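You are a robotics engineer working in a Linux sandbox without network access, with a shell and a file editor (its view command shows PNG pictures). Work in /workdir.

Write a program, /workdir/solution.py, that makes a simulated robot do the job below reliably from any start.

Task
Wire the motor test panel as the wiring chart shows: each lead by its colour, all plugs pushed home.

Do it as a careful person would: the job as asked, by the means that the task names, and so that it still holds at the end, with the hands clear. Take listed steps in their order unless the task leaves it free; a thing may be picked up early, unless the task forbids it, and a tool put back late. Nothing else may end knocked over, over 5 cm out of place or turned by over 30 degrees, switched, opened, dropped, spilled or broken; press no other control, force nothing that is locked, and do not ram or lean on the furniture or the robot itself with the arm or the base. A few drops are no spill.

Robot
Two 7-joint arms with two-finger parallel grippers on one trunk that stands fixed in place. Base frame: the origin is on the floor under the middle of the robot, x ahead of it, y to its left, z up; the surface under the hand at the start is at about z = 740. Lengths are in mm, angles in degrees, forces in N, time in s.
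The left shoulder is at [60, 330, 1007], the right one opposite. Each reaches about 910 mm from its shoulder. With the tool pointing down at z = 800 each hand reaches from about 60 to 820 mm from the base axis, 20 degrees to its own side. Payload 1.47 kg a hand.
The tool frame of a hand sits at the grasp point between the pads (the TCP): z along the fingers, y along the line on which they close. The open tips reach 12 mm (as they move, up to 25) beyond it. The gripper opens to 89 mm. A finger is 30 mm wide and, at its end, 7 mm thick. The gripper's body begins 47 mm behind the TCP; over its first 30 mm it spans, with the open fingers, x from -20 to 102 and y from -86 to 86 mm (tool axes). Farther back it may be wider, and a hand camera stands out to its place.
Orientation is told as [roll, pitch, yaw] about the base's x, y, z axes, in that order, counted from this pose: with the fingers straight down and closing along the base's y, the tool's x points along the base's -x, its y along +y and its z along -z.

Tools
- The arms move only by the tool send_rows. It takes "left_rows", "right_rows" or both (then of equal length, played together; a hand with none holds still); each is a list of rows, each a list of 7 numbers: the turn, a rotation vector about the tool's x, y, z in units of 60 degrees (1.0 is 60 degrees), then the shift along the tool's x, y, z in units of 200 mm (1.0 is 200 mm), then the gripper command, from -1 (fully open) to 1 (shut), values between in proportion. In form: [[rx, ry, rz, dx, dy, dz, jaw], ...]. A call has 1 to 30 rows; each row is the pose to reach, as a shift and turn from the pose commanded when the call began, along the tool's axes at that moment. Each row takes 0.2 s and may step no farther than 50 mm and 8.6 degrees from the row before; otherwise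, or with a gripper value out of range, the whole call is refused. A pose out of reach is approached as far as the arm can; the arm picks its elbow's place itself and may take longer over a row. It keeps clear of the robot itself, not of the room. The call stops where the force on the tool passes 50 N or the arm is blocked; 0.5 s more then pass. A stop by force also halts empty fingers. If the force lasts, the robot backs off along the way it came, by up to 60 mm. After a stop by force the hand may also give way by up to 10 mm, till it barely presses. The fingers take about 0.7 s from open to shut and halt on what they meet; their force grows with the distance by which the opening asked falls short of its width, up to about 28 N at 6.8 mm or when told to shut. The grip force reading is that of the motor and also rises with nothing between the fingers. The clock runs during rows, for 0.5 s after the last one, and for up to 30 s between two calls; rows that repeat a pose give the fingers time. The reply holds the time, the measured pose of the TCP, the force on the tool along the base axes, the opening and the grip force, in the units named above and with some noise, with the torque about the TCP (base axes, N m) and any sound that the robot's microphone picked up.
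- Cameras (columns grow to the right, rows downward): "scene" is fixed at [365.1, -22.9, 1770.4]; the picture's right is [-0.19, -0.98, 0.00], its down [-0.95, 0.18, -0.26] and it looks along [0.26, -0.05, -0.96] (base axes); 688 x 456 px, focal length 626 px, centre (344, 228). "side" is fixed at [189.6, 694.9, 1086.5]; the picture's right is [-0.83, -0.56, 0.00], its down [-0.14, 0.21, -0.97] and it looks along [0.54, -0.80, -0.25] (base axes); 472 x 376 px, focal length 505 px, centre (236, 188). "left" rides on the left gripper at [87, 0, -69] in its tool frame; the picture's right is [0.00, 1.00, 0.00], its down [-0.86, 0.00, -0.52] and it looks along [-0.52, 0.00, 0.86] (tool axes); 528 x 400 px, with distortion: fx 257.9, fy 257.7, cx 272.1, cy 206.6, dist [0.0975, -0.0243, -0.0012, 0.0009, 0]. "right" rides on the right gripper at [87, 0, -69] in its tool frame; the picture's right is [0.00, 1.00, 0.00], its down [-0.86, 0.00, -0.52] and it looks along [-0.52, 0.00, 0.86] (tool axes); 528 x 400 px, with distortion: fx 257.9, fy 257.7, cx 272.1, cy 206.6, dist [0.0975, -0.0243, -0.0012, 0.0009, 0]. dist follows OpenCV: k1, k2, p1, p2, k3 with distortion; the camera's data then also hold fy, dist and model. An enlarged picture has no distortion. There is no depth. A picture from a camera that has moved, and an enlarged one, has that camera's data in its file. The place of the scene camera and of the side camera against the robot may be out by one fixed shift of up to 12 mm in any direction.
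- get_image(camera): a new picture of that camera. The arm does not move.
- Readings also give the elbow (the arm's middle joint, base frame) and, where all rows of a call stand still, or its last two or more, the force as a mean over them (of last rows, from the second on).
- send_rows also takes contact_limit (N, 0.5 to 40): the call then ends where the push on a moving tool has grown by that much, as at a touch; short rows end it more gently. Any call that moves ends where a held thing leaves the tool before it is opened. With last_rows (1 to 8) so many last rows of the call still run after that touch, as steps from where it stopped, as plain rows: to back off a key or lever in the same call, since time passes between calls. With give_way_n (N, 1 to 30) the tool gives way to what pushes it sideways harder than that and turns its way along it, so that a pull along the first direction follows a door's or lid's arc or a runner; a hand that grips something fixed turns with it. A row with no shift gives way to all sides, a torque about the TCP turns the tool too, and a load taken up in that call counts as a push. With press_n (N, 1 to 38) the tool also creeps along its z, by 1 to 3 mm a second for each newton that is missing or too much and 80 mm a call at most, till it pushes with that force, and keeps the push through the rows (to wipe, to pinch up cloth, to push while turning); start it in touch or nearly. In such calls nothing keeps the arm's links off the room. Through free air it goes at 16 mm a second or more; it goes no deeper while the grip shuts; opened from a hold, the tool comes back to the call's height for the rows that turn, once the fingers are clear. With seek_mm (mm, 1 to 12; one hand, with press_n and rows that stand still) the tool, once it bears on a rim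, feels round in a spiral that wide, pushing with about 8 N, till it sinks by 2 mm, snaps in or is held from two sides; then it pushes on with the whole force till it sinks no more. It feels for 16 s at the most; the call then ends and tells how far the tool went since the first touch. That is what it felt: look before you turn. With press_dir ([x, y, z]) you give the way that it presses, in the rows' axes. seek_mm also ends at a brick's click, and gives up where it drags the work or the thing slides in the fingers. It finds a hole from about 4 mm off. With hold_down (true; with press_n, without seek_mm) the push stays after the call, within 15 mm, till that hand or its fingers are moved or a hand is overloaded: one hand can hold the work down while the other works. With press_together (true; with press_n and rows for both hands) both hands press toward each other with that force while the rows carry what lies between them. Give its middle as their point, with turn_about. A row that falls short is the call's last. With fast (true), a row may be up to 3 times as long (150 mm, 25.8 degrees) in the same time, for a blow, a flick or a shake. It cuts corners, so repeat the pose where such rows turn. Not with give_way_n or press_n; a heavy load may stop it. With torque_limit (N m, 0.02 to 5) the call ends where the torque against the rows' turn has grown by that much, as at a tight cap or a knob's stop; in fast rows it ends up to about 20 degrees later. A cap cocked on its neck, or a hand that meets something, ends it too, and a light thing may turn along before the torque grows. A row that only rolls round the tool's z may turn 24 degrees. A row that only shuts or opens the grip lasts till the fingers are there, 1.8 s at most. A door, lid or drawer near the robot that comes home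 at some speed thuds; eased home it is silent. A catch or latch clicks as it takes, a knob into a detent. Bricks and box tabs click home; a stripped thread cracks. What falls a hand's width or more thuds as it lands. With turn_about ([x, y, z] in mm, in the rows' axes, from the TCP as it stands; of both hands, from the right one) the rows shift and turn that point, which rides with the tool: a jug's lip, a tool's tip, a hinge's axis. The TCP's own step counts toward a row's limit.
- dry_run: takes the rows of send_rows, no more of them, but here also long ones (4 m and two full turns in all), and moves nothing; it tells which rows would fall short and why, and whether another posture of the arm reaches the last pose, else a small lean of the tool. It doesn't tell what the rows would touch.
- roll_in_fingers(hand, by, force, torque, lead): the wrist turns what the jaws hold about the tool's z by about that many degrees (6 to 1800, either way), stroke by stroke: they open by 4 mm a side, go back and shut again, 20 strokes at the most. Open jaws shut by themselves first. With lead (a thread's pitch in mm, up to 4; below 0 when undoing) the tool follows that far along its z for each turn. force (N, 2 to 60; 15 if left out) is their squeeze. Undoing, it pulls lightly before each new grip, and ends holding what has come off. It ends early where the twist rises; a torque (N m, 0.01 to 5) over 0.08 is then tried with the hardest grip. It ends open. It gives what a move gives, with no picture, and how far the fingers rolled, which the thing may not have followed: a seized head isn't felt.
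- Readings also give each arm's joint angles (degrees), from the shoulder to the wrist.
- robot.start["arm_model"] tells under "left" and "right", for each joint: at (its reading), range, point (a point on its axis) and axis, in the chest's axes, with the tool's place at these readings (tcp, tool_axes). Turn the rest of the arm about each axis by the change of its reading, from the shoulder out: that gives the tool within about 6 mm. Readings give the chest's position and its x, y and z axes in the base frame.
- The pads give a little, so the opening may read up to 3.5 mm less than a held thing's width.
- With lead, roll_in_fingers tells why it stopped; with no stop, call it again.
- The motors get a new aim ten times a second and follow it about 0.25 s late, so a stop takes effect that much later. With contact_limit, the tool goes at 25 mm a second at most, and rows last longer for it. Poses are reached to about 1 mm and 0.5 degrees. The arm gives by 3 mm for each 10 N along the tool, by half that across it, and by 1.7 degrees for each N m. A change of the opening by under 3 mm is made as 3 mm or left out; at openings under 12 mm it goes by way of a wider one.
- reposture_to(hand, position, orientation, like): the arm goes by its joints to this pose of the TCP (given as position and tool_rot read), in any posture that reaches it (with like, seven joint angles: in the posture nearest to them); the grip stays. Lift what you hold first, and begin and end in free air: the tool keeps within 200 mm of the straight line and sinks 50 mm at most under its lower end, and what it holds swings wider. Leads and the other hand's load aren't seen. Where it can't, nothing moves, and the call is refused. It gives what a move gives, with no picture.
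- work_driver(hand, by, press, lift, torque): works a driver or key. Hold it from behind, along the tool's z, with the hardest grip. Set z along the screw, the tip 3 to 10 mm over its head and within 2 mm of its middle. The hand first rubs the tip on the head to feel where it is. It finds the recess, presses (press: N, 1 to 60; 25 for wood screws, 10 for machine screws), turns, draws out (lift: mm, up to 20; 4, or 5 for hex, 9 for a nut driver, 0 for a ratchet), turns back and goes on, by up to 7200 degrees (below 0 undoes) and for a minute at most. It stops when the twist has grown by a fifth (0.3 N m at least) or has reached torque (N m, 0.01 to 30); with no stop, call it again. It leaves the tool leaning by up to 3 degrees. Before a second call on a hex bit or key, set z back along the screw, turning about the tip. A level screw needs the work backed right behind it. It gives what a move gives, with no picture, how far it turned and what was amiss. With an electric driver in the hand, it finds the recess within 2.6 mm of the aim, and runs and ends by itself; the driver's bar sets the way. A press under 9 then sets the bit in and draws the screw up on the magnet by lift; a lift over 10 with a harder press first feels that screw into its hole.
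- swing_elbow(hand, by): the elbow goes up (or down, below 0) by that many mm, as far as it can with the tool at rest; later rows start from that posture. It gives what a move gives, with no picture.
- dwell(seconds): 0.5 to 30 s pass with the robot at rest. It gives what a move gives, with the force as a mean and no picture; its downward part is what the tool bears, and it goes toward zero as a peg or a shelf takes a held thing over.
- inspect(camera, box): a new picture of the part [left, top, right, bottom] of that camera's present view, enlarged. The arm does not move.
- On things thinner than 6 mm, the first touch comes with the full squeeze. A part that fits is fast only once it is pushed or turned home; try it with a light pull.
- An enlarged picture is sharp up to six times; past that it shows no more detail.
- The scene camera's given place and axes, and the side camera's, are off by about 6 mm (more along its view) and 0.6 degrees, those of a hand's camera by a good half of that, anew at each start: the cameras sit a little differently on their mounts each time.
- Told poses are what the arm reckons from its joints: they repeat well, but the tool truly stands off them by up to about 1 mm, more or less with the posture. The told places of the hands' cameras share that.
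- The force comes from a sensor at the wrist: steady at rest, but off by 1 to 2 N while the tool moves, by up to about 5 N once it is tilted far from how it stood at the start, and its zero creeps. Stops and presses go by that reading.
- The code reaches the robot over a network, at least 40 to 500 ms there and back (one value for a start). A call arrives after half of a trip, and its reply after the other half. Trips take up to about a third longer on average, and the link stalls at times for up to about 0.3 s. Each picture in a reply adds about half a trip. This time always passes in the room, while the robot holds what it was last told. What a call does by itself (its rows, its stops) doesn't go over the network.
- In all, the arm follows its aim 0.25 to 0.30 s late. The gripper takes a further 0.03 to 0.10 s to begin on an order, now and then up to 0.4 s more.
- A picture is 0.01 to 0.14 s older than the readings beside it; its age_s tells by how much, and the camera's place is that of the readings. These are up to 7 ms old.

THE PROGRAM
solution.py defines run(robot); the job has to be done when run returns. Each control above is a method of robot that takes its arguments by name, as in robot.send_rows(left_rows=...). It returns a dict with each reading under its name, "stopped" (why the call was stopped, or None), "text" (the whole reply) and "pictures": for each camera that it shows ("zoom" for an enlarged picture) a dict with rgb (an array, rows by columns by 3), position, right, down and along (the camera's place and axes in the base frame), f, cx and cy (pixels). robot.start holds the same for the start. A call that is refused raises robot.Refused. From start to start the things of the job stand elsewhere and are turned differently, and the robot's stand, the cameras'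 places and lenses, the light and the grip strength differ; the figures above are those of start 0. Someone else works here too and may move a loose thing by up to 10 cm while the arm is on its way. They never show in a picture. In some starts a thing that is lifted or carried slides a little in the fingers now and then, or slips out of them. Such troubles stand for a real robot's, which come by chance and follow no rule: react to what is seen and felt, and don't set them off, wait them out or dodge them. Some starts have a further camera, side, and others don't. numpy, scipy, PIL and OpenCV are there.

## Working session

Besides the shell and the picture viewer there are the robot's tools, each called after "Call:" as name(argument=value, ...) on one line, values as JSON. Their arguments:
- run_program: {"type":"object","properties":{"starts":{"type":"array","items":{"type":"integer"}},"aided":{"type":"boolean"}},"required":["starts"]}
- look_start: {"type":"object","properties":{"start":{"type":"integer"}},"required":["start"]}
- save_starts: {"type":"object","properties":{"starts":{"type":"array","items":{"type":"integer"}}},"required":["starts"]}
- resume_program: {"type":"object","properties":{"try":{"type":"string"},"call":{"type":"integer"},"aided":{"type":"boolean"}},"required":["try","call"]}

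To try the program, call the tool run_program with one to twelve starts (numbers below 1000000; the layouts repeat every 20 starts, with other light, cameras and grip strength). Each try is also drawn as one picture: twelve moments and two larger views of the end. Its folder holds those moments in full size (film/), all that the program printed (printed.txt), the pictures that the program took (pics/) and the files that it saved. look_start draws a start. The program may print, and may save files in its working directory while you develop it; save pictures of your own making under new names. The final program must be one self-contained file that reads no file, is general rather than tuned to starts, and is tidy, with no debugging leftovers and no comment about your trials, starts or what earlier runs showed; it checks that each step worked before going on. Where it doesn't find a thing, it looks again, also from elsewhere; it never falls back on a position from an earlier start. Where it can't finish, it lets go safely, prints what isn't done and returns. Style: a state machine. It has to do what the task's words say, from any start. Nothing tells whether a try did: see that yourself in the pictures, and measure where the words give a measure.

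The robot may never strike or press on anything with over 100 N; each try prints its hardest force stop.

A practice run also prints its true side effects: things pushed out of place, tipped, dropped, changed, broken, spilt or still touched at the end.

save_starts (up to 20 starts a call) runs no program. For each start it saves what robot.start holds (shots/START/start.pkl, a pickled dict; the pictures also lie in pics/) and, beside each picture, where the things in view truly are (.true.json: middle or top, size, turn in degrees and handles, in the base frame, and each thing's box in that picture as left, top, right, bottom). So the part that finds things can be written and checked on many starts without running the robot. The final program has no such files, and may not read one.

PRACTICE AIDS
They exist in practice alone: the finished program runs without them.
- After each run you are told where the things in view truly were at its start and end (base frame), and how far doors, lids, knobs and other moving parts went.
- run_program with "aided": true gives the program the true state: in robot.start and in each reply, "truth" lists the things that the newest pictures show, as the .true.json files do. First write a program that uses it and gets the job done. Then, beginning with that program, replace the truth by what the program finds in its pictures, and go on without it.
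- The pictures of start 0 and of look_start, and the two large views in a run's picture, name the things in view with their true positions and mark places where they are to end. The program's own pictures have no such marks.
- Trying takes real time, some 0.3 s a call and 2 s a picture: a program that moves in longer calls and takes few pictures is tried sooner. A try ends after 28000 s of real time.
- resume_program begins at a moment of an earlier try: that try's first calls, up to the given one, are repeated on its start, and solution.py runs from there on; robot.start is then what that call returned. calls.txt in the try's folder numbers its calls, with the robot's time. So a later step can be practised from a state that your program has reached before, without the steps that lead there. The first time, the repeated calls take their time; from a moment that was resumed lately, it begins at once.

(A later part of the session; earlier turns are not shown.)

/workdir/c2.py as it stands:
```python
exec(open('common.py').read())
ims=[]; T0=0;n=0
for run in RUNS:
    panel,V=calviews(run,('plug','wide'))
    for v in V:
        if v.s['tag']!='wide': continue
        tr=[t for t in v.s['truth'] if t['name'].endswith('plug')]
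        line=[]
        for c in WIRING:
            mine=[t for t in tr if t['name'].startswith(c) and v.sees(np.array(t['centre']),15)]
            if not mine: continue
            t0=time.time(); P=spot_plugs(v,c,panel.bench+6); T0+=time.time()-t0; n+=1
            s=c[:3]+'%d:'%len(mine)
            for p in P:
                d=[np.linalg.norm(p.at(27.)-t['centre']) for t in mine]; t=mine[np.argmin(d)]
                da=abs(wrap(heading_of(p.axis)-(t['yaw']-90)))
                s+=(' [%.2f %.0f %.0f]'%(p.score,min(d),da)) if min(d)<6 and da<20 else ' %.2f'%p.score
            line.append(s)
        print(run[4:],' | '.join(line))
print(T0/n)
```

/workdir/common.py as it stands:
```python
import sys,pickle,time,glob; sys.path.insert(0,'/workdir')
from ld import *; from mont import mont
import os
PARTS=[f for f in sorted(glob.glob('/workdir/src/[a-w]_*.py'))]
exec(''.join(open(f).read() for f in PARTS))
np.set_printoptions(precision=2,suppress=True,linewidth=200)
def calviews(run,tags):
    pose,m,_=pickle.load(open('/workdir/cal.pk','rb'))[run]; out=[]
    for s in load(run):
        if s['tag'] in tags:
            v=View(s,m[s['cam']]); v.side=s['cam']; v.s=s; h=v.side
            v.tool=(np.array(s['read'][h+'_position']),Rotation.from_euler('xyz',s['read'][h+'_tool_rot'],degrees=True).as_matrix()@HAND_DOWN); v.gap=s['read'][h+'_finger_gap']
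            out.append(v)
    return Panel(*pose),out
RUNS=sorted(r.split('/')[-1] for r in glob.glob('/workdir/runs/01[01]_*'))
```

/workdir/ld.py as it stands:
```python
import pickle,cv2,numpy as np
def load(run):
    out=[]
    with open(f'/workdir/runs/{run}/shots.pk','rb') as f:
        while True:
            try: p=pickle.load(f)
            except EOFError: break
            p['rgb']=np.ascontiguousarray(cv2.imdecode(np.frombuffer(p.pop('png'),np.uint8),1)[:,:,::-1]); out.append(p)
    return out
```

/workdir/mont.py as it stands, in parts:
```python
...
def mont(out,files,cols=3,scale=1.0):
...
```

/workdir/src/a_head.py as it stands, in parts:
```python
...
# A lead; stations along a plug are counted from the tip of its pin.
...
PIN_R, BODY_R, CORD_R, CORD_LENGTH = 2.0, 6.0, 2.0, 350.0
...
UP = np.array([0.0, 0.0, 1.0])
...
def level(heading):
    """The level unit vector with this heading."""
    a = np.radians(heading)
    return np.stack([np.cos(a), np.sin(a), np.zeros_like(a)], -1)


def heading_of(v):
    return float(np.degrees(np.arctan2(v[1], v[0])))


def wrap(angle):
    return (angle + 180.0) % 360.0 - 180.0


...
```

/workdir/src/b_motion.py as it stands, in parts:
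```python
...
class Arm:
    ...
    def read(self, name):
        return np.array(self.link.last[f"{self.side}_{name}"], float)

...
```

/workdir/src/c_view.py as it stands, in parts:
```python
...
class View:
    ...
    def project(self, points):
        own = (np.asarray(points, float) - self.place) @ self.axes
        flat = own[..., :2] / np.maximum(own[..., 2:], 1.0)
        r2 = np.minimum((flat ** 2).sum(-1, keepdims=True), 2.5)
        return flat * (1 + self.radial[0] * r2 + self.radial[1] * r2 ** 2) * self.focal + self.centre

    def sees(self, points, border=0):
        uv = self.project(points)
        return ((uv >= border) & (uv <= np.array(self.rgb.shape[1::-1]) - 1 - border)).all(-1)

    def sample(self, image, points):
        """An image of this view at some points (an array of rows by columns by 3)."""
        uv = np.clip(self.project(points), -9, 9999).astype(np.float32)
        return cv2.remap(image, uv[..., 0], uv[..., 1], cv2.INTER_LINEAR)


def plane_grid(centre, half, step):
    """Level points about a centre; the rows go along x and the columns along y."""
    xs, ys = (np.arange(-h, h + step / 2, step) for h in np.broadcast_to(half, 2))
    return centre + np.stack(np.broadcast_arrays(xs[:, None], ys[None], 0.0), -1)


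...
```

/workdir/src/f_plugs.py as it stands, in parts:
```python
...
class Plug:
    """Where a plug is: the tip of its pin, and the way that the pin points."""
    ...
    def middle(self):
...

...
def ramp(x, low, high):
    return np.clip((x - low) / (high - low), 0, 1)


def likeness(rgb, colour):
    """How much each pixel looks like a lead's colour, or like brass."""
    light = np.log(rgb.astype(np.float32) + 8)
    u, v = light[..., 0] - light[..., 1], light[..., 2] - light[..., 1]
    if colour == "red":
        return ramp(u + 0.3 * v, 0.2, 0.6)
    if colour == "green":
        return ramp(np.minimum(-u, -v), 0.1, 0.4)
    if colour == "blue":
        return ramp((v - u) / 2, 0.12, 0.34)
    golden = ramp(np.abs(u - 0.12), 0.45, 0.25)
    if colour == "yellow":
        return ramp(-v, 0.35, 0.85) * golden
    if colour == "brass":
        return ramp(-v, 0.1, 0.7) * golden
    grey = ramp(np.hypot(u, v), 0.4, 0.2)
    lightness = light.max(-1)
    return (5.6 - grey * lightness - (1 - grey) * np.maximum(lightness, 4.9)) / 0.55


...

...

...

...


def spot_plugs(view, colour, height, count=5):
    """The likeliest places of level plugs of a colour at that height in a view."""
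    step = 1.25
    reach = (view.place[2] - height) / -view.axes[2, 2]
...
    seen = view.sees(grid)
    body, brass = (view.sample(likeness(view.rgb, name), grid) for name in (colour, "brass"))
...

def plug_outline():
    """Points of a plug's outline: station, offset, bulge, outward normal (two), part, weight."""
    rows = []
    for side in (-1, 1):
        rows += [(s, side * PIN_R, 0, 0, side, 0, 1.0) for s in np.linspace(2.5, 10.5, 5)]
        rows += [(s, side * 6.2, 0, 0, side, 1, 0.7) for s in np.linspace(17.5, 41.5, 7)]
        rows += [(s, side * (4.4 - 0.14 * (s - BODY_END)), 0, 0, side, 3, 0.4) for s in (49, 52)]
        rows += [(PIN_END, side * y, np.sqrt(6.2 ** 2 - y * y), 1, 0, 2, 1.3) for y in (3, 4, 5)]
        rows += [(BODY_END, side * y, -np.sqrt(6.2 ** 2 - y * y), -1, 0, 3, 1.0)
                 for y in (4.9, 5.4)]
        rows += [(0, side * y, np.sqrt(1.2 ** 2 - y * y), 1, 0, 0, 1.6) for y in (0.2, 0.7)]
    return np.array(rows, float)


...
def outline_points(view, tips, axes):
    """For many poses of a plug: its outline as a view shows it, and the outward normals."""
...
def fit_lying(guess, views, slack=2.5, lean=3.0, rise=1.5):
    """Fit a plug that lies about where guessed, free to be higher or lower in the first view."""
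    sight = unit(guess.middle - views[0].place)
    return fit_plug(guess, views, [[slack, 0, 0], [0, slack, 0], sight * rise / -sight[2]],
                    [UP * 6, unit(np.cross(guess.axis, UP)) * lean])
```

```bash
cd /workdir && python3 - <<'E'
s=open('src/f_plugs.py').read()
a=s.index('def plug_pattern'); b=s.index('def plug_outline')
s=s[:a]+'''def plug_match(body, brass, spots, headings, step):
    """How well level plugs with their middles at some pixels of two plan views fit them."""
    ahead = level(headings)[None, :, None, :2] / step
    left = level(headings + 90)[None, :, None, :2] / step

    def mean(image, stations, sides):
        station, side = (a.reshape(-1, 1) for a in np.meshgrid(stations, sides))
        at = spots[:, None, None] + (MIDDLE - station) * ahead + side * left
        at = at.reshape(len(spots), -1, 2).astype(np.float32)
        values = cv2.remap(image, at[..., 1], at[..., 0], cv2.INTER_LINEAR,
                           borderMode=cv2.BORDER_REPLICATE)
        return values.reshape(len(spots), len(headings), -1).mean(-1)

    def beside(image, stations, side):
        one, other = mean(image, stations, [side]), mean(image, stations, [-side])
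        return 0.7 * np.maximum(one, other) + 0.3 * np.minimum(one, other)

    along, pin_along = [19, 25, 30, 35, 40], [3, 6, 9, 12]
    inside = np.minimum(mean(body, along[:3], [-3.5, 0, 3.5]), mean(body, along[2:], [-3.5, 0, 3.5]))
    pin = mean(brass, pin_along, [0])
    marks = [inside - beside(body, along, 10), inside - beside(body, [8, 11], 5),
             inside - beside(body, [50, 54], 6.5), pin - beside(brass, pin_along[:3], 5),
             pin - mean(brass, [-4, -7], [-1.5, 0, 1.5])]
    return np.prod(np.clip(marks, 0, 0.8), axis=0) ** 0.2


def spot_plugs(view, colour, height, count=5):
    """The likeliest places of level plugs of a colour at that height in a view."""
    step = 1.25
    reach = (view.place[2] - height) / -view.axes[2, 2]
    grid = plane_grid(view.place + view.axes[:, 2] * reach, 420, step)
    seen = view.sees(grid)
    body, brass = (view.sample(likeness(view.rgb, name), grid) for name in (colour, "brass"))
    thick = cv2.erode(cv2.GaussianBlur(body, (0, 0), 1), np.ones((3, 3)))
    thick -= cv2.morphologyEx(thick, cv2.MORPH_OPEN, np.ones((17, 17)))
    thin = cv2.morphologyEx(brass, cv2.MORPH_TOPHAT, np.ones((7, 7)))
    promise = np.clip(thick, 0, 0.6) * np.clip(cv2.dilate(thin, np.ones((37, 37))), 0, 0.4) * seen
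    promise[::2, ::2] = promise[1::2, 1::2] = 0
    spots = np.column_stack(np.unravel_index(np.argsort(-promise, axis=None)[:2500], seen.shape))
    headings = np.arange(0.0, 360.0, 6.0)
    match = plug_match(body, brass, spots, headings, step)
    places, best, plugs = grid[tuple(spots.T)], match.max(1), []
    while len(plugs) < count and best.max() > 0.15:
        k = best.argmax()
        axis = level(headings[match[k].argmax()])
        plugs.append(Plug(colour, places[k] + axis * MIDDLE, axis, float(best[k]), [view]))
        best[np.linalg.norm(places - places[k], axis=1) < 11] = 0
    return plugs


'''+s[b:]
s=s.replace('return self.at((PIN_END + BODY_END) / 2)','return self.at(MIDDLE)')
open('src/f_plugs.py','w').write(s)
s=open('src/a_head.py').read()
s=s.replace('PIN_END, BODY_END, PLUG_END = 15.5, 43.5, 53.5','PIN_END, MIDDLE, BODY_END, PLUG_END = 15.5, 29.5, 43.5, 53.5')
open('src/a_head.py','w').write(s)
E
python3 c2.py
```

```text
start0 bla2: [0.61 3 0] [0.59 3 0] 0.52 0.46 0.45 | yel2: 0.76 [0.67 2 0] 0.55 0.53 0.53
start0 bla2: [0.74 5 12] [0.68 4 6] 0.50 0.44 0.44 | yel2: 0.79 0.71 0.59 [0.59 2 0] 0.52
start0 red2: [0.70 1 0] [0.64 1 0] 0.43 0.39 0.34 | blu2: [0.67 0 1] [0.66 1 1] 0.25 | gre2: [0.73 5 0] [0.72 4 0] 0.19
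start0 red2: [0.66 2 0] [0.61 2 0] 0.49 0.41 0.29 | blu2: [0.74 3 1] [0.73 2 1] | gre2: 0.27 0.27 0.22 0.17 0.15
start8 bla2: 0.70 0.69 0.69 0.68 [0.66 2 2] | yel2: 0.80 [0.71 2 1] 0.61 0.59 0.55
start8 bla2: 0.72 0.66 0.66 [0.64 4 2] 0.60 | yel2: [0.78 3 1] [0.75 4 1] 0.68 0.55 0.54
start8 red2: [0.67 1 3] [0.61 1 3] 0.48 0.45 0.41 | blu2: [0.70 1 3] [0.70 2 2] 0.48 0.26 0.24 | gre2: [0.65 3 1] [0.65 2 1] 0.47 0.42 0.35
start8 red2: [0.71 1 3] [0.70 2 3] 0.48 0.48 0.39 | blu2: [0.78 2 2] [0.73 1 3] 0.27 0.23 0.22 | yel1: 0.69 0.60 0.59 0.53 0.40 | gre2: [0.76 4 1] [0.75 3 1] 0.48 0.44 0.40
start1 bla2: 0.59 0.58 0.56 0.52 0.51 | yel2: 0.78 0.67 0.63 0.56 0.51
start1 bla2: [0.63 3 1] 0.60 [0.59 5 5] 0.57 0.56 | yel2: 0.79 [0.76 5 2] 0.62 0.60 0.60
start1 red2: [0.54 1 1] [0.53 2 0] 0.37 0.34 0.31 | blu2: [0.69 2 0] [0.63 1 7] 0.27 0.24 0.22 | gre2: [0.63 2 2] [0.58 3 1] 0.35 0.35 0.32
start1 red2: [0.65 2 1] [0.63 2 0] 0.34 0.34 0.34 | blu2: [0.63 2 1] [0.61 1 0] 0.27 0.25 0.21 | yel1: [0.68 3 4] 0.63 0.54 0.53 0.48 | gre2: [0.75 2 1] [0.69 3 2] 0.37 0.35 0.33
start13 bla2: 0.61 [0.59 2 0] 0.56 0.56 0.51 | yel2: [0.72 5 1] [0.71 4 1] 0.44 0.39 0.38
start13 bla2: [0.65 2 0] 0.61 0.57 0.55 0.55 | yel2: [0.77 4 1] [0.74 4 1] 0.47 0.47 0.46
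start13 red2: [0.57 2 1] [0.54 1 1] 0.35 0.27 | blu2: [0.66 2 2] [0.63 2 2] 0.33 0.32 0.27 | gre2: [0.70 6 2] [0.70 5 2] 0.23 0.20
start13 red2: [0.59 1 1] [0.58 2 1] 0.38 0.35 0.25 | blu2: [0.70 2 2] [0.62 3 2]
start17 bla2: [0.63 4 1] 0.62 [0.56 4 2] 0.53 0.52 | yel2: 0.65 0.64 0.57 0.56 0.55
start17 bla2: [0.65 2 2] 0.57 0.56 [0.55 3 1] 0.50
start17 red2: [0.69 3 0] [0.44 2 0] 0.21 0.15 | blu2: [0.71 2 3] [0.68 2 3] 0.31 0.28 0.26 | gre2: [0.62 1 4] [0.61 2 4]
start17 red2: [0.65 2 0] [0.64 3 0] | blu2: [0.67 2 3] [0.65 1 3] 0.32 0.27 0.26 | gre1: 0.76 [0.74 3 2] 0.24
start19 bla2: [0.72 2 0] [0.68 4 12] 0.47 0.46 0.43 | yel2: [0.68 3 0] [0.66 3 0] 0.51 0.51 0.50
start19 bla1: [0.76 5 12] 0.60 0.57 0.52 0.49 | yel2: [0.74 3 0] [0.73 2 0] 0.59 0.58 0.56
start19 red2: [0.72 2 3] [0.72 2 3] 0.42 0.34 0.29 | blu2: [0.69 3 1] [0.69 2 1] 0.18 | gre2: [0.77 3 1] [0.71 3 1]
start19 red2: [0.78 1 3] [0.70 1 3] 0.49 0.40 0.38 | gre2: [0.80 3 1] [0.77 3 1] 0.22 0.17
start23 blu1: 0.30 0.18 | bla2: 0.56 0.54 0.53 [0.53 3 4] 0.53 | yel2: [0.74 4 2] [0.73 4 2] 0.58 0.55 0.51
start23 blu2: [0.43 4 1] 0.33 0.27 0.25 0.23 | bla2: [0.72 5 16] [0.61 6 16] 0.57 0.57 0.53 | yel2: [0.80 3 2] [0.79 3 2] 0.62 0.57 0.52
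start23 red2: [0.71 2 1] [0.68 2 0] 0.35 0.30 0.27 | blu2: [0.77 1 1] [0.75 2 1] 0.29 0.25 0.21 | gre2: [0.73 4 0] [0.69 2 1] 0.36 0.31 0.25
start23 red2: [0.77 2 0] [0.75 3 1] 0.30 0.26 0.23 | blu2: [0.80 2 1] [0.80 2 1] 0.33 0.32 0.31 | gre2: 0.18
start44 bla2: 0.61 0.55 0.51 [0.50 2 2] 0.49 | yel2: [0.68 1 2] 0.59 0.58 0.56 0.54
start44 bla2: 0.64 0.53 [0.51 2 2] 0.48 0.44
start44 red2: [0.60 1 2] [0.59 2 3] 0.47 0.40 0.31 | blu2: [0.69 1 1] [0.65 2 1] 0.15 | gre2: [0.55 1 3] [0.54 1 3] 0.37 0.30 0.29
start44 red2: [0.74 3 3] [0.73 2 2] 0.47 0.44 0.36 | blu2: [0.67 2 1] [0.65 2 1] 0.25 0.16 | gre2: [0.63 4 3] [0.62 2 3] 0.37 0.36 0.33
start7 blu1: 0.41 0.22 0.17 | bla2: [0.79 3 3] [0.73 3 3] 0.56 0.48 0.48 | yel2: [0.76 4 1] [0.73 3 1] 0.53 0.52 0.49
start7 blu2: 0.35 0.34 0.33 0.27 0.24 | bla2: 0.78 [0.67 3 3] 0.56 0.52 0.52 | yel2: [0.77 1 1] [0.77 4 5] 0.64 0.63 0.51
start7 red2: [0.65 1 0] [0.65 3 0] 0.50 0.40 0.40 | blu2: [0.75 2 1] [0.75 2 1] 0.34 0.31 0.19 | gre2: [0.69 2 1] [0.68 4 2] 0.42 0.40 0.37
start7 red2: [0.67 3 0] [0.63 1 0] 0.52 0.48 0.48 | blu2: [0.78 3 1] [0.76 1 1] 0.35 0.28 0.25 | gre2: [0.77 1 1] [0.76 2 2] 0.39 0.32 0.30
start9 bla2: 0.64 0.58 0.58 0.58 0.58 | yel2: [0.68 5 3] 0.59 0.57 0.56 [0.54 1 3]
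start9 bla2: [0.69 5 5] [0.65 2 5] 0.62 0.58 0.55 | yel2: [0.67 6 3] [0.66 5 3] 0.59 0.56 0.53
start9 red2: [0.52 1 3] [0.50 1 3] 0.42 0.35 0.33 | blu2: [0.66 2 3] [0.65 1 3] | gre2: [0.73 2 0] [0.68 2 0] 0.15
start9 red2: [0.60 2 3] [0.59 2 3] 0.47 0.38 0.35 | blu2: [0.78 2 3] [0.76 2 3] | yel2: 0.58 0.58 0.56 0.52 0.50
0.3000362036274929
```

```bash
cd /workdir && cat > c3.py <<'E'
exec(open('common.py').read())
ims=[]
for run in sys.argv[1:]:
    panel,V=calviews(run,('wide',))
    for v in V[:2]:
        im=cv2.resize(v.rgb[:,:,::-1],None,fx=1.2,fy=1.2)
        for c,col in(('yellow',(255,0,0)),('black',(0,0,255))):
            for p in spot_plugs(v,c,panel.bench+6):
                a,b=(v.project(p.at([0,43.5]))+.5)*1.2
                cv2.line(im,tuple(a.astype(int)),tuple(b.astype(int)),col,1,cv2.LINE_AA); cv2.circle(im,tuple(a.astype(int)),2,col,-1); cv2.putText(im,'%d'%(p.score*100),tuple(b.astype(int)+4),0,0.4,col,1)
        ims.append(im)
mont('v/m.png',ims,3,1)
E
python3 c3.py 010_start0 010_start8 011_start1
```

```text
(no output)
```

View /workdir/v/m.png

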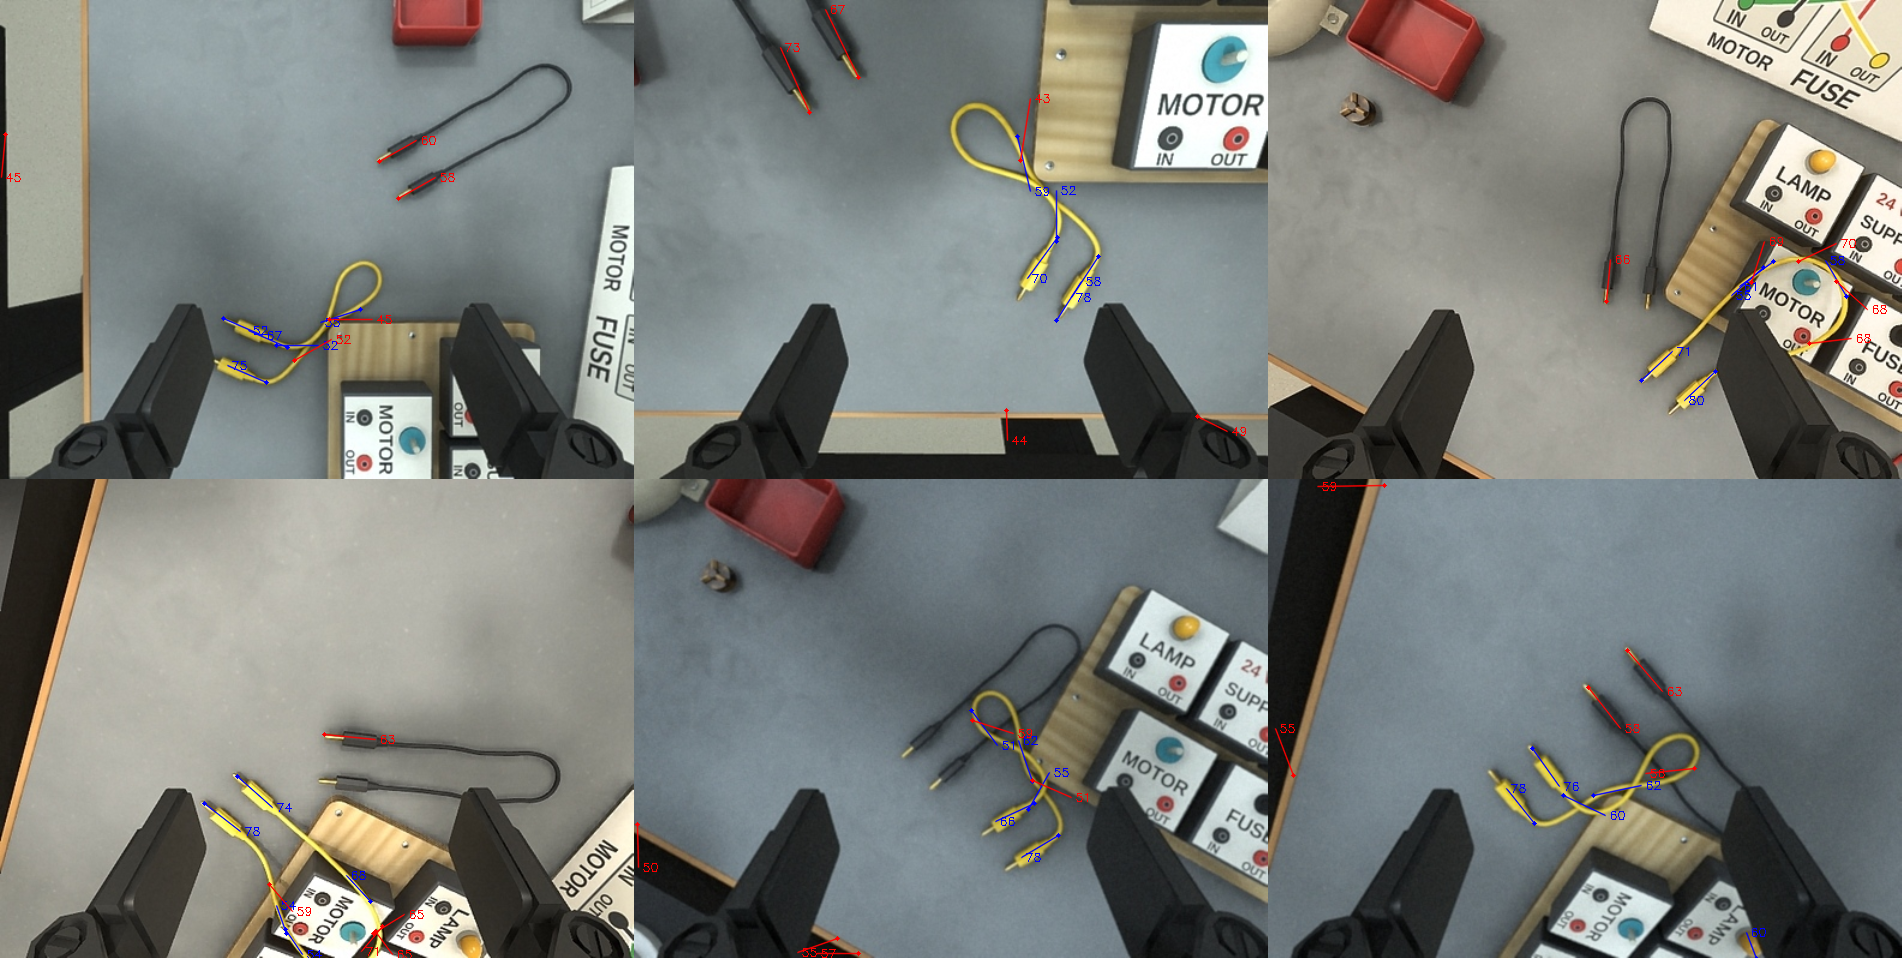

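```bash
cd /workdir && python3 - <<'E'
s=open('src/f_plugs.py').read()
a=s.index('def plug_match'); b=s.index('def spot_plugs')
s=s[:a]+'''def plug_match(body, brass, spots, headings, step):
    """How well level plugs with their middles at some pixels of two plan views fit them."""
    ahead = level(headings)[None, :, None, :2] / step
    left = level(headings + 90)[None, :, None, :2] / step

    def read(image, station, side):
        at = spots[:, None, None] + (MIDDLE - station.reshape(-1, 1)) * ahead \\
            + side.reshape(-1, 1) * left
        at = at.reshape(len(spots), -1, 2).astype(np.float32)
        values = cv2.remap(image, at[..., 1], at[..., 0], cv2.INTER_LINEAR,
                           borderMode=cv2.BORDER_REPLICATE)
        return values.reshape(len(spots), len(headings), -1)

    def mean(image, stations, sides):
        return read(image, *np.meshgrid(stations, sides)).mean(-1)

    def beside(image, stations, side):
        one, other = mean(image, stations, [side]), mean(image, stations, [-side])
        return 0.7 * np.maximum(one, other) + 0.3 * np.minimum(one, other)

    along, pin_along, arc = [18, 24, 30, 35, 41], [2.5, 6, 9, 12.5], np.linspace(-1.6, 1.6, 9)
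    inside = np.minimum(mean(body, along[:3], [-4, 0, 4]), mean(body, along[2:], [-4, 0, 4]))
    pin = mean(brass, pin_along, [0])
    marks = [inside - beside(body, along, 10), inside - beside(body, [9, 12], 5),
             mean(body, [46, 49, 52], [-1.5, 1.5]) - beside(body, [49, 53], 7.5),
             pin - beside(brass, pin_along[:3], 4.5),
             pin - 0.85 * read(brass, -6 * np.cos(arc), 6 * np.sin(arc)).max(-1)]
    return np.prod(np.clip(marks, 0, 0.9), axis=0) ** 0.2


'''+s[b:]
s=s.replace('''        return ramp(-v, 0.1, 0.7) * golden''','''        return ramp(-v, 0.1, 0.65) * golden * (1 - 0.6 * ramp(-v, 0.85, 1.1))''')
open('src/f_plugs.py','w').write(s)
E
python3 c2.py | cut -c1-200 | grep -E "bla|yel"; python3 - <<'E'
import sys; sys.path.insert(0,'/workdir')
from ld import *
S=load('010_start0')
for s in S[7:10]: print({k:s[k] for k in s if k not in('rgb','read','truth','extra')})
E
```

```text
start0 bla2: [0.64 3 0] [0.62 3 0] 0.47 0.47 0.46 | yel2: [0.70 2 0] 0.67 0.54 0.45 0.44
start0 bla2: [0.64 3 0] [0.62 3 6] 0.54 0.42 0.38 | yel2: [0.73 3 0] [0.69 3 0] 0.51 0.51 0.47
start8 bla2: 0.65 [0.64 1 4] 0.55 0.48 0.46 | yel2: 0.74 [0.66 2 1] [0.62 3 1] 0.57 0.54
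start8 bla2: 0.59 0.59 0.56 0.54 0.50 | yel2: [0.77 2 1] [0.72 3 1] 0.53 0.53 0.52
start8 red2: [0.77 1 3] [0.76 2 3] 0.47 0.46 0.33 | blu2: [0.84 2 2] [0.76 1 3] 0.27 0.20 0.15 | yel1: 0.43 0.37 0.36 0.33 0.30 | gre2: [0.83 3 1] [0.83 4 1] 0.53 0.50 0.35
start1 bla2: 0.61 0.55 [0.51 2 1] 0.51 0.48 | yel2: [0.68 4 2] [0.66 4 2] 0.50 0.45 0.41
start1 bla2: [0.69 3 1] [0.69 1 5] 0.60 0.51 0.49 | yel2: [0.78 3 2] [0.77 2 2] 0.49 0.47 0.46
start1 red2: [0.71 2 1] [0.70 2 0] 0.34 0.33 0.31 | blu2: [0.67 3 1] [0.66 1 0] 0.19 0.18 0.17 | yel1: [0.64 2 2] 0.49 0.42 0.38 0.37 | gre2: [0.81 2 1] [0.75 3 2] 0.37 0.34 0.32
start13 bla2: 0.65 [0.61 2 0] [0.59 2 0] 0.51 0.50 | yel2: [0.73 2 1] [0.72 4 1] 0.53 0.49 0.42
start13 bla2: 0.67 [0.64 2 0] 0.55 0.53 0.48 | yel2: [0.82 1 1] [0.78 2 1] 0.55 0.53 0.53
start17 bla2: [0.64 2 1] [0.60 2 2] 0.47 0.47 0.45 | yel2: [0.63 1 5] [0.52 4 1] 0.50 0.47 0.44
start17 bla2: [0.72 2 2] [0.60 3 1] 0.57 0.55 0.51
start19 bla2: [0.74 2 0] [0.69 2 0] 0.44 0.37 0.34 | yel2: [0.69 3 0] [0.69 3 0] 0.50 0.48 0.39
start19 bla1: 0.60 0.55 0.51 0.51 0.48 | yel2: [0.77 3 0] [0.77 1 0] 0.54 0.49 0.47
start23 blu1: 0.22 0.16 | bla2: 0.67 0.57 [0.55 2 4] 0.55 0.45 | yel2: [0.75 1 2] [0.73 1 2] 0.57 0.50 0.44
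start23 blu2: [0.40 1 1] 0.34 0.20 0.19 0.19 | bla2: [0.69 2 4] 0.66 [0.65 2 4] 0.51 0.50 | yel2: [0.89 1 2] [0.86 1 2] 0.72 0.53 0.37
start44 bla2: 0.61 0.51 [0.50 2 2] [0.49 1 2] 0.47 | yel2: [0.66 3 2] 0.43 0.39 0.36 0.33
start44 bla2: [0.66 4 8] [0.59 3 8] 0.45 0.43 0.41
start7 blu1: 0.28 0.18 | bla2: [0.76 3 3] [0.73 3 3] 0.60 0.51 0.45 | yel2: [0.75 4 1] [0.74 2 1] 0.60 0.49 0.48
start7 blu2: 0.31 0.30 [0.23 1 13] 0.20 0.16 | bla2: [0.73 4 9] [0.70 3 3] 0.50 0.47 0.46 | yel2: [0.80 1 1] [0.75 4 1] 0.62 0.61 0.50
start9 bla2: 0.58 [0.57 1 5] 0.53 0.47 0.44 | yel2: [0.65 3 3] [0.60 3 3] 0.47 0.46 0.45
start9 bla2: [0.72 2 1] 0.54 0.48 0.42 0.42 | yel2: [0.67 2 3] [0.66 5 3] 0.48 0.47 0.45
start9 red2: [0.65 1 3] [0.62 1 3] 0.47 0.35 0.34 | blu2: [0.84 2 3] [0.83 2 3] 0.28 0.26 | yel2: 0.54 0.44 0.42 0.40 0.36
{'position': array([ 558.1,  202.9, 1076.2]), 'right': array([1.    , 0.0028, 0.0037]), 'down': array([ 0.0028, -1.    ,  0.0067]), 'along': array([ 0.0037, -0.0067, -1.    ]), 'f': 269.2, 'cx': 271.7, 'cy': 205.1, 'age_s': 0.087, 'n': 20, 'tag': 'wide', 'cam': 'left'}
{'position': array([ 558.2,  202.8, 1076.2]), 'right': array([1.    , 0.0028, 0.0031]), 'down': array([ 0.0028, -1.    ,  0.0064]), 'along': array([ 0.0032, -0.0064, -1.    ]), 'f': 1428.6, 'cx': 634.8, 'cy': -182.2, 'age_s': 0.09, 'n': 21, 'tag': 'plug', 'cam': 'left'}
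{'position': array([ 558.2,  202.7, 1076.2]), 'right': array([1.    , 0.0027, 0.003 ]), 'down': array([ 0.0027, -1.    ,  0.0062]), 'along': array([ 0.0031, -0.0062, -1.    ]), 'f': 1405.2, 'cx': 708.1, 'cy': -342.8, 'age_s': 0.093, 'n': 22, 'tag': 'plug', 'cam': 'left'}
```

```bash
cd /workdir && cat > c4.py <<'E'
exec(open('common.py').read())
import collections
rng=np.random.default_rng(0); E=collections.defaultdict(list); ims=[]; T=0;n=0
def draw(v,p,im=None):
    im=v.rgb[:,:,::-1].copy() if im is None else im
    for u in v.project(outline_points(v,p.tip[None],p.axis[None])[0][0]): cv2.circle(im,tuple((u*16).astype(int)),16,(255,0,255),-1,cv2.LINE_AA,4)
    cv2.putText(im,'%.2f'%p.score,(5,25),0,0.8,(0,255,255),2); return im
for run in RUNS:
    panel,V=calviews(run,('plug',))
    for v in V:
        t=v.s['extra']['t']; c=t['name'].split()[0]
        F=[]
        for k in range(2):
            a=level(t['yaw']-90+rng.normal(0,5)); g=Plug(c,np.array(t['centre'],float)+a*27+[*rng.normal(0,2,2),0],a); g.tip[2]=panel.bench+6
            t0=time.time(); F.append(fit_lying(g,[v])); T+=time.time()-t0; n+=1
        p=F[0]; a=level(t['yaw']-90); d=p.at(26.5)-t['centre']
        e=[d@a,d@np.cross(UP,a),d[2],wrap(heading_of(p.axis)-t['yaw']+90),np.degrees(p.axis[2]),np.linalg.norm(F[0].tip-F[1].tip),p.score]
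        E[c].append(e)
        if p.score<0.6 or e[5]>1.2 or abs(e[3])>3: ims.append(draw(v,p)); cv2.putText(ims[-1],'%.1f %.1f'%(e[5],e[3]),(5,55),0,0.8,(0,255,255),2)
for c in E: print(c,len(E[c]),np.median(E[c],0),np.percentile(np.abs(E[c]),80,axis=0))
print(T/n,len(ims)); mont('v/m.png',ims[:30],6,0.6)
E
time python3 c4.py
```

```text
yellow 36 [-0.    0.06 -1.31 -0.05  0.24  0.1   0.82] [1.   0.48 2.42 0.49 1.41 0.19 0.83]
black 38 [ 0.45 -0.27 -1.49 -0.37  0.96  0.27  0.73] [0.87 1.13 2.54 0.8  1.84 0.58 0.77]
red 40 [-0.01  0.18 -1.21 -0.15 -0.14  0.08  0.84] [0.86 0.88 2.31 0.41 1.16 0.19 0.85]
blue 38 [-0.35 -0.36 -1.83  0.15  0.59  0.16  0.84] [1.34 1.14 2.41 0.71 2.49 0.47 0.85]
green 35 [-0.3   0.27 -0.98 -0.06 -0.91  0.09  0.83] [0.91 0.91 1.65 1.27 3.02 0.24 0.85]
0.07871489728835815 11
real	0m30.945s
user	0m30.943s
sys	0m0.092s
```

View /workdir/v/m.png

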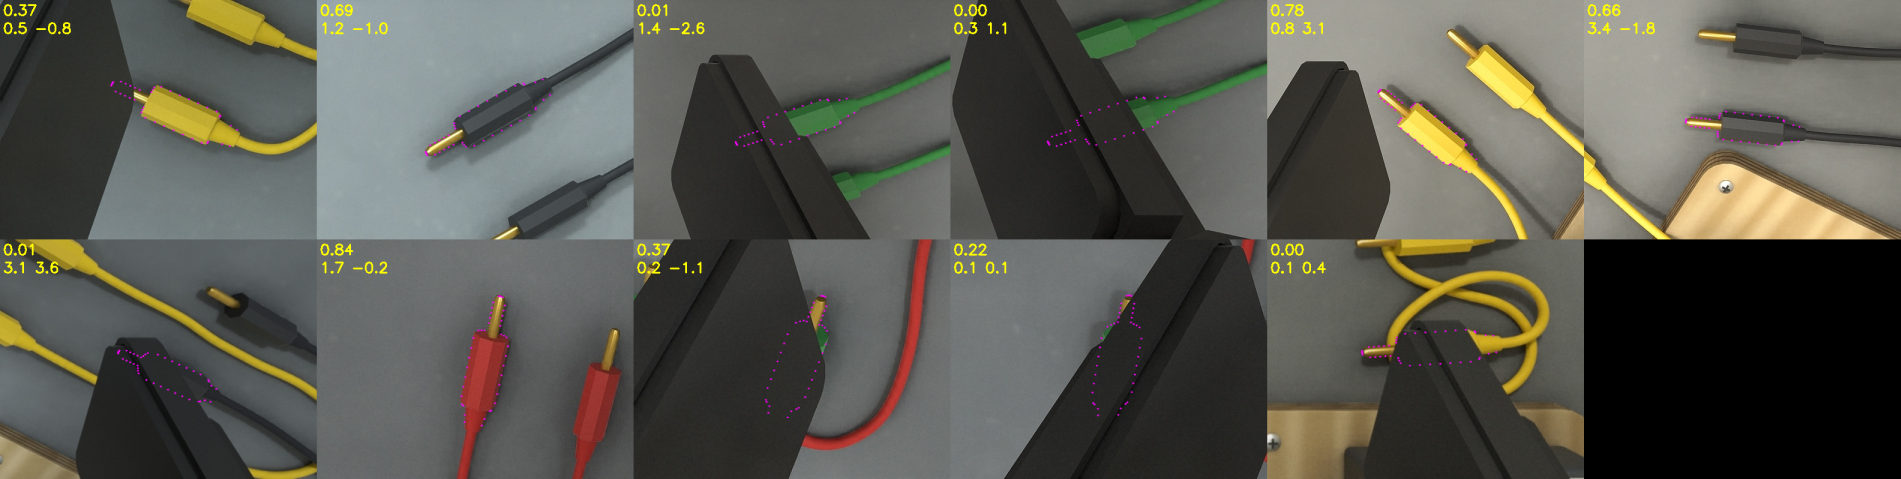

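```bash
cd /workdir && cat lib0.py | head -70; cat e4.py; cat e5.py; cut -c1-200 runs/009_start0/printed.txt | head -70; cut -c1-200 runs/007_start0/printed.txt | head -40
```

```text
import numpy as np, cv2, time, pickle
from scipy.spatial.transform import Rotation as Ro
np.set_printoptions(precision=2,suppress=True,linewidth=160)
R0=np.diag([-1.,1,-1])
def rot(rpy): return Ro.from_euler('xyz',rpy,degrees=True).as_matrix()@R0
def rpy(R): return Ro.from_matrix(R@R0).as_euler('xyz',degrees=True)
def skew(a): return np.array([[0,-a[2],a[1]],[a[2],0,-a[0]],[-a[1],a[0],0]])
class Arm:
    def __init__(s,start,h):
        m=start['arm_model'][h]; C=np.array(start['chest axes']).T; c=np.array(start['chest position'])
        s.at=np.radians(m['at']); s.lo,s.hi=np.radians(m['range']).T
        s.pt=np.array(m['point'])@C.T+c; s.ax=np.array(m['axis'])@C.T; s.ax/=np.linalg.norm(s.ax,axis=1)[:,None]
        s.tcp=C@m['tcp']+c; s.R=Ro.from_matrix(C@np.array(m['tool_axes']).T).as_matrix()
        s.K=np.array([skew(a) for a in s.ax]); s.K2=s.K@s.K
    def fk(s,q):
        q=np.atleast_2d(q); n=len(q); d=q-s.at
        R=np.tile(np.eye(3),(n,1,1)); t=np.zeros((n,3)); P=np.empty((n,7,3)); A=np.empty((n,7,3))
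        for j in range(7):
            P[:,j]=R@s.pt[j]+t; A[:,j]=R@s.ax[j]
            R=R@(np.eye(3)+np.sin(d[:,j])[:,None,None]*s.K[j]+(1-np.cos(d[:,j]))[:,None,None]*s.K2[j])
            t=P[:,j]-R@s.pt[j]
        return R@s.tcp+t,R@s.R,P,A
    def ik(s,p,R,q,it=60,mar=8):
        q=np.array(np.atleast_2d(q),float); lo=s.lo+np.radians(mar); hi=s.hi-np.radians(mar)
        for _ in range(it):
            tp,tR,P,A=s.fk(q)
            e=np.hstack([(p-tp)/300,Ro.from_matrix(R@tR.transpose(0,2,1)).as_rotvec()])
            J=np.concatenate([np.cross(A,tp[:,None]-P)/300,A],2).transpose(0,2,1)
            dq=(J.transpose(0,2,1)@np.linalg.solve(J@J.transpose(0,2,1)+1e-3*np.eye(6),e[...,None]))[...,0]
            dq*=np.minimum(1,0.4/(np.abs(dq).max(1)+1e-9))[:,None]
            q=np.clip(q+dq,lo,hi)
        return q,np.linalg.norm(e,axis=1)
class B:
    def __init__(s,robot):
        s.r=robot; s.last=robot.start; s.jaw={'left':-1,'right':-1}; s.P={}
        s.arm={h:Arm(robot.start,h) for h in s.jaw} if 'arm_model' in robot.start else None; s.rng=np.random.default_rng(0)
    def pose(s,h): return np.array(s.last[h+'_position']),rot(s.last[h+'_tool_rot'])
    def q(s,h): return np.radians(s.last[h+'_joint angles'])
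    def rep(s,tag,h):
        l=s.last; extra=[x for x in l['text'].split('\n') if not x.startswith(('left_','right_','time','chest','left joints','right joints'))]
        print(tag,l['time'],h,l[h+'_position'],l[h+'_tool_rot'],'F',l.get(h+'_mean force',l[h+'_ft_force']),'T',l[h+'_ft_torque'],'gap',l[h+'_finger_gap'],l[h+'_finger_force'],'q',np.round(l[h+'_joint angles']).astype(int),extra)
    def move(s,h,p,R,jaw=None,step=30,rest=2,**k):
        p0,Ra=s.pose(h)
        if jaw is not None: s.jaw[h]=jaw
        d=Ra.T@(np.array(p)-p0); w=Ro.from_matrix(Ra.T@R).as_rotvec(degrees=True)
        n=int(max(1,np.ceil(np.linalg.norm(d)/step),np.ceil(np.linalg.norm(w)/7)))
        rows=[[*(w*i/n/60),*(d*i/n/200),s.jaw[h]] for i in range(1,n+1)]
        rows+= [rows[-1]]*rest
        s.last=s.r.send_rows(**{h+'_rows':[[float(x) for x in r] for r in rows]},**k); s.rep('move',h)
    def grip(s,h,jaw):
        s.jaw[h]=jaw
        s.last=s.r.send_rows(**{h+'_rows':[[0,0,0,0,0,0,jaw]]*3}); s.rep('grip',h)
    def best(s,h,p,R,w=1.0):
        a=s.arm[h]; q0=s.q(h)
        seeds=np.vstack([q0+s.rng.normal(0,.5,(60,7)),s.rng.uniform(a.lo,a.hi,(140,7))])
        q,e=a.ik(np.array(p,float),R,seeds); P=a.fk(q)[2]; sg=1 if h=='left' else -1
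        c=w*np.linalg.norm(q-q0,axis=1)+np.maximum(0,1150-P[:,3,2])/50+np.maximum(0,220-sg*P[:,3,1])/50+1e3*(e>2e-3)
        return q[c.argmin()],c.min()
    def go(s,h,p,R,q=None):
        if q is None:
            q,c=s.best(h,p,R)
            if c>500: print('no ik',p,rpy(R)); return
        try: s.last=s.r.reposture_to(hand=h,position=[float(x) for x in p],orientation=[float(x) for x in rpy(R)],like=[float(x) for x in np.degrees(q)])
        except s.r.Refused as e: print('refused',e); return
        print('   want',np.round(np.degrees(q)).astype(int)); s.rep('go',h)
    def z(s,name,cam,box=None):
        r=s.r.inspect(camera=cam,box=[int(v) for v in box]) if box is not None else s.r.get_image(camera=cam)
        pic=dict(r['pictures']['zoom' if box is not None else cam]); pic['read']={k:v for k,v in s.last.items() if k not in('pictures','truth')}; pic['truth']=r.get('truth'); pic['cam']=cam
        s.P[name]=pic; cv2.imwrite('z_'+name+'.png',pic['rgb'][:,:,::-1]); pickle.dump(s.P,open('P.pkl','wb')); return pic
    def zat(s,name,cam,pt,half):
def run(robot):
    b=B(robot); h='right'; b.jaw[h]=1
    tip=np.array([7.28,0.21,49.06]); R2=toolR(200,-35); S=np.array([690.2,-49.6,783.])
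    b.rep=lambda *a:None
    def tipnow(): return b.pose(h)[0]+b.pose(h)[1]@tip
    def ex(): return [x for x in b.last['text'].split('\n') if not x.startswith(('left','right_','time','chest','right joints'))]
    b.move(h,S+[0,0,4]-R2@tip,R2,rest=3); b.move(h,S+[0,0,4]-R2@tip,R2,rest=3); f0=np.array(b.last[h+'_mean force']); t0=np.array(b.last[h+'_ft_torque']); print(tipnow())
    cmd=np.array([0,0,787.]); F=np.zeros(3)
    for i in range(26):
        st=np.array([0,0,-4. if i==0 else -1.8]); st[:2]=F[:2]*0.3
        d=R2.T@st; cmd+=st
        b.last=robot.send_rows(right_rows=[[0,0,0,*(float(x) for x in d/200),1]]*3)
        F=np.array(b.last.get(h+'_mean force',b.last[h+'_ft_force']))-f0
        print(cmd,tipnow(),F,np.array(b.last[h+'_ft_torque'])-t0,b.last[h+'_tool_rot'],ex())
        if i%4==0: b.zat(f's{i:02d}','side',S+[0,0,20],40)
        if F[2]>36: break
    b.zat('sz','side',S+[0,0,20],40)
    d=R2.T@(np.array([0,0,tipnow()[2]])-cmd)
    b.last=robot.send_rows(right_rows=[[0,0,0,*(float(x) for x in d/200),1]]*3)
    b.grip(h,0.42); p1,R1=b.pose(h); b.move(h,p1-R1[:,2]*40,R1);  b.zat('t',h,S+[0,0,15],50)
def run(robot):
    b=B(robot); h='right'; b.jaw[h]=1
    tip=np.array([7.28,0.21,49.06]); R2=toolR(200,-35); S=np.array([690.2,-49.6,783.]); at=[.574,0,.819]
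    b.rep=lambda *a:None
    def tipnow(): return b.pose(h)[0]+b.pose(h)[1]@tip
    def ex(): return [x[:70] for x in b.last['text'].split('\n') if not x.startswith(('left','right_','time','chest','right joints'))]
    b.z('a',h,[224,180,320,252]); b.z('a2',h,[172,170,372,400])
    for d in [(1.5,0),(-1.5,0),(0,1.5),(0,-1.5),(2.5,0),(-2.5,0),(0,-2.5)]:
        b.move(h,S+[*d,4]-R2@tip,R2,rest=3); f0=np.array(b.last[h+'_mean force']); F=np.zeros(3); print('funnel',d,tipnow())
        tot=np.zeros(3)
        for i in range(5):
            st=np.array([0,0,-5. if i==0 else -np.clip((6-F[2])*.7,0,3)]); st[:2]=F[:2]*0.3; tot+=st
            b.last=robot.send_rows(right_rows=[[0,0,0,*(float(x) for x in R2.T@st/200),1]]*3)
            F=np.array(b.last.get(h+'_mean force',b.last[h+'_ft_force']))-f0; print('    ',tipnow()-S,F)
        b.last=robot.send_rows(right_rows=[[0,0,0,*(float(x) for x in R2.T@[0,0,-tot[2]+1]/200),1]]*3)
    for d in [(3,0),(-3,0),(0,3),(2,-3)]:
        b.move(h,S+[*d,4]-R2@tip,R2,rest=3); t=b.last['time']
        b.last=robot.send_rows(right_rows=[[0,0,0,0,0,0,1]]*3,press_n=6,seek_mm=5,press_dir=at,turn_about=[float(x) for x in tip])
        print('seek',d,b.last['time']-t,tipnow()-S,b.last[h+'_tool_rot'],np.array(b.last[h+'_ft_force'])-f0,ex())
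        p,R=b.pose(h); b.move(h,p+[0,0,16],R)
    b.z('b',h,[224,180,320,252])
funnel (1.5, 0) [691.49 -48.95 787.75]
     [1.46 0.53 0.55] [-1.39 -0.31  2.09]
     [1.4  0.49 0.43] [-1.97 -0.55  5.17]
     [1.47 0.51 0.37] [-2.62 -0.71  6.54]
     [ 0.42  0.3  -3.11] [0.93 0.97 1.62]
     [ 0.5   0.29 -3.37] [-1.37  0.5   4.84]
funnel (-1.5, 0) [688.99 -49.37 787.16]
     [-0.76  0.22  0.08] [1.26 0.24 1.02]
     [-0.14 -0.06 -3.12] [ 1.33 -0.56  2.68]
     [ 0.04  0.02 -3.42] [-0.2  -0.74  5.25]
     [ 0.04  0.02 -3.42] [-0.86 -0.7   5.43]
     [-0.08  0.01 -3.48] [ 0.69 -0.58  5.31]
funnel (0, 1.5) [690.67 -47.62 786.71]
     [0.9  2.08 1.39] [-1.36 -0.6   2.81]
     [1.07 2.1  1.43] [-3.1  -1.07  5.82]
     [1.02 2.09 1.37] [-0.67 -0.05  5.88]
     [1.12 2.09 1.37] [-0.57 -0.09  5.84]
     [0.99 2.12 1.41] [1.16 0.28 4.99]
funnel (0, -1.5) [689.87 -51.   787.34]
     [-0.39 -0.79  0.08] [-0.9   0.23  1.37]
     [-0.36 -0.79  0.05] [-1.62  0.97  4.47]
     [-0.84 -0.31 -3.41] [-0.13  1.58  2.62]
     [-0.96 -0.22 -3.57] [-2.14  0.89  6.05]
     [-1.03 -0.34 -3.61] [-2.01  0.93  5.96]
funnel (2.5, 0) [692.97 -49.32 787.81]
     [2.58 1.01 1.29] [-0.13  0.4   2.34]
     [2.56 1.04 1.33] [-2.51 -0.28  6.65]
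     [2.56 1.04 1.23] [-2.42 -0.21  6.68]
     [2.6  0.99 1.31] [0.42 1.06 5.14]
     [2.62 1.06 1.31] [-1.05 -0.15  6.85]
funnel (-2.5, 0) [687.48 -49.3  787.22]
     [-2.48  0.25  0.3 ] [-0.62 -0.74  2.55]
     [-2.7  -0.47 -0.22] [-1.   -1.32  5.13]
     [-3.19 -1.13 -3.14] [ 0.4  -1.75  2.26]
     [-3.24 -1.06 -3.6 ] [-2.39 -2.48  5.98]
     [-3.19 -1.01 -3.52] [ 0.52 -1.21  4.35]
funnel (0, -2.5) [691.1  -52.04 787.21]
     [ 1.06 -2.27  1.15] [-1.33 -0.63  3.17]
     [ 1.19 -2.23  1.17] [-1.08 -0.93  5.21]
     [ 1.16 -2.3   1.11] [0.02 0.06 4.68]
     [ 1.13 -2.22  1.11] [-0.83 -0.13  5.97]
     [ 1.13 -2.22  1.11] [-0.76 -0.1   5.96]
seek (3, 0) 18.200000000000003 [ 1.33 -4.36 -4.69] [-0.3, -35.7, 18.7] [ 1.79 -1.78  5.72] ['the right tool went since the first touch: [-3.6, -4.2, -2.9]']
seek (-3, 0) 17.89999999999999 [ -1.54  -4.36 -12.27] [0.0, -36.0, 21.6] [2.69 0.92 5.22] ['the right tool went since the first touch: [-0.2, -6.0, -7.9]']
seek (0, 3) 18.400000000000006 [  4.23  -1.22 -15.59] [0.1, -35.7, 20.1] [2.19 2.32 5.82] ['the right tool went since the first touch: [3.4, -5.4, -3.4]']
seek (2, -3) 18.69999999999999 [  4.76   2.51 -16.12] [0.3, -35.1, 19.9] [-4.01  2.02  7.32] ['the right tool went since the first touch: [2.3, 5.1, 0.0]']
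[690.22 -49.15 786.58]
783 [690.42 -49.35 783.18] [ 0.06  0.46 -0.04] [-0.06  0.01 -0.04] [0.1, -35.1, 19.9] []
781.7 [690.14 -49.78 781.38] [-0.45 -0.23  0.59] [-0.05  0.04 -0.01] [0.1, -35.1, 19.8] []
780.4 [690.21 -49.76 781.11] [-0.56 -0.15  1.74] [-0.06 -0.02 -0.04] [0.1, -35.2, 19.8] []
779.1 [690.08 -49.63 780.55] [-0.66 -0.1   3.43] [-0.05  0.01 -0.03] [0.1, -35.3, 19.8] []
777.8 [690.17 -49.49 779.95] [-1.5  -0.2   4.67] [-0.06  0.   -0.03] [0.1, -35.3, 19.9] []
776.5 [690.17 -49.49 779.85] [-1.9  -0.29  5.34] [-0.06 -0.02 -0.03] [0.1, -35.3, 19.9] []
775.2 [690.85 -49.61 779.35] [-2.41 -0.5   6.33] [-0.04  0.02 -0.01] [-0.3, -35.3, 20.2] []
773.9 [691.12 -49.48 779.09] [-2.67 -0.59  7.38] [-0.05  0.02 -0.02] [-0.3, -35.4, 20.2] []
772.6 [691.62 -49.23 778.53] [-3.19 -0.61  8.45] [-0.03 -0.02 -0.02] [-0.4, -35.5, 20.2] []
771.3 [692.24 -49.05 778.35] [-2.68 -0.07  9.14] [-0.03 -0.08 -0.03] [-0.4, -35.8, 20.2] []
770.0 [692.21 -48.77 778.15] [-2.8  -0.02 10.2 ] [-0.02 -0.11 -0.05] [-0.3, -35.8, 20.2] []
768.7 [692.02 -48.91 775.45] [-1.67  0.17  8.25] [-0.06 -0.09 -0.06] [-0.3, -35.8, 20.1] []
767.4 [691.98 -48.85 775.39] [-3.11 -0.47 10.46] [ 0.   -0.15 -0.05] [-0.3, -35.9, 20.2] []
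766.1 [692.08 -48.95 775.29] [-6.04 -1.07 12.69] [-0.03 -0.13 -0.05] [-0.3, -35.9, 20.2] []
764.8 [692.09 -48.88 775.29] [-7.9  -2.35 14.45] [-0.03 -0.12 -0.05] [-0.3, -35.9, 20.1] []
763.5 [692.22 -48.89 775.37] [-7.73 -1.47 15.48] [-0.01 -0.13 -0.04] [-0.3, -36.1, 20.2] []
762.2 [692.38 -48.78 775.35] [-10.54  -2.92  18.23] [-0.02 -0.21 -0.05] [-0.3, -36.3, 20.1] []
760.9 [692.35 -48.75 775.29] [-11.69  -3.08  19.69] [ 0.01 -0.25 -0.04] [-0.3, -36.4, 20.1] []
759.6 [692.53 -48.73 775.23] [-12.59  -3.26  20.87] [ 0.01 -0.26 -0.05] [-0.3, -36.5, 20.1] []
758.3 [692.7  -48.9  774.67] [-13.02  -3.35  21.94] [ 0.02 -0.29 -0.05] [-0.3, -36.6, 20.1] []
```

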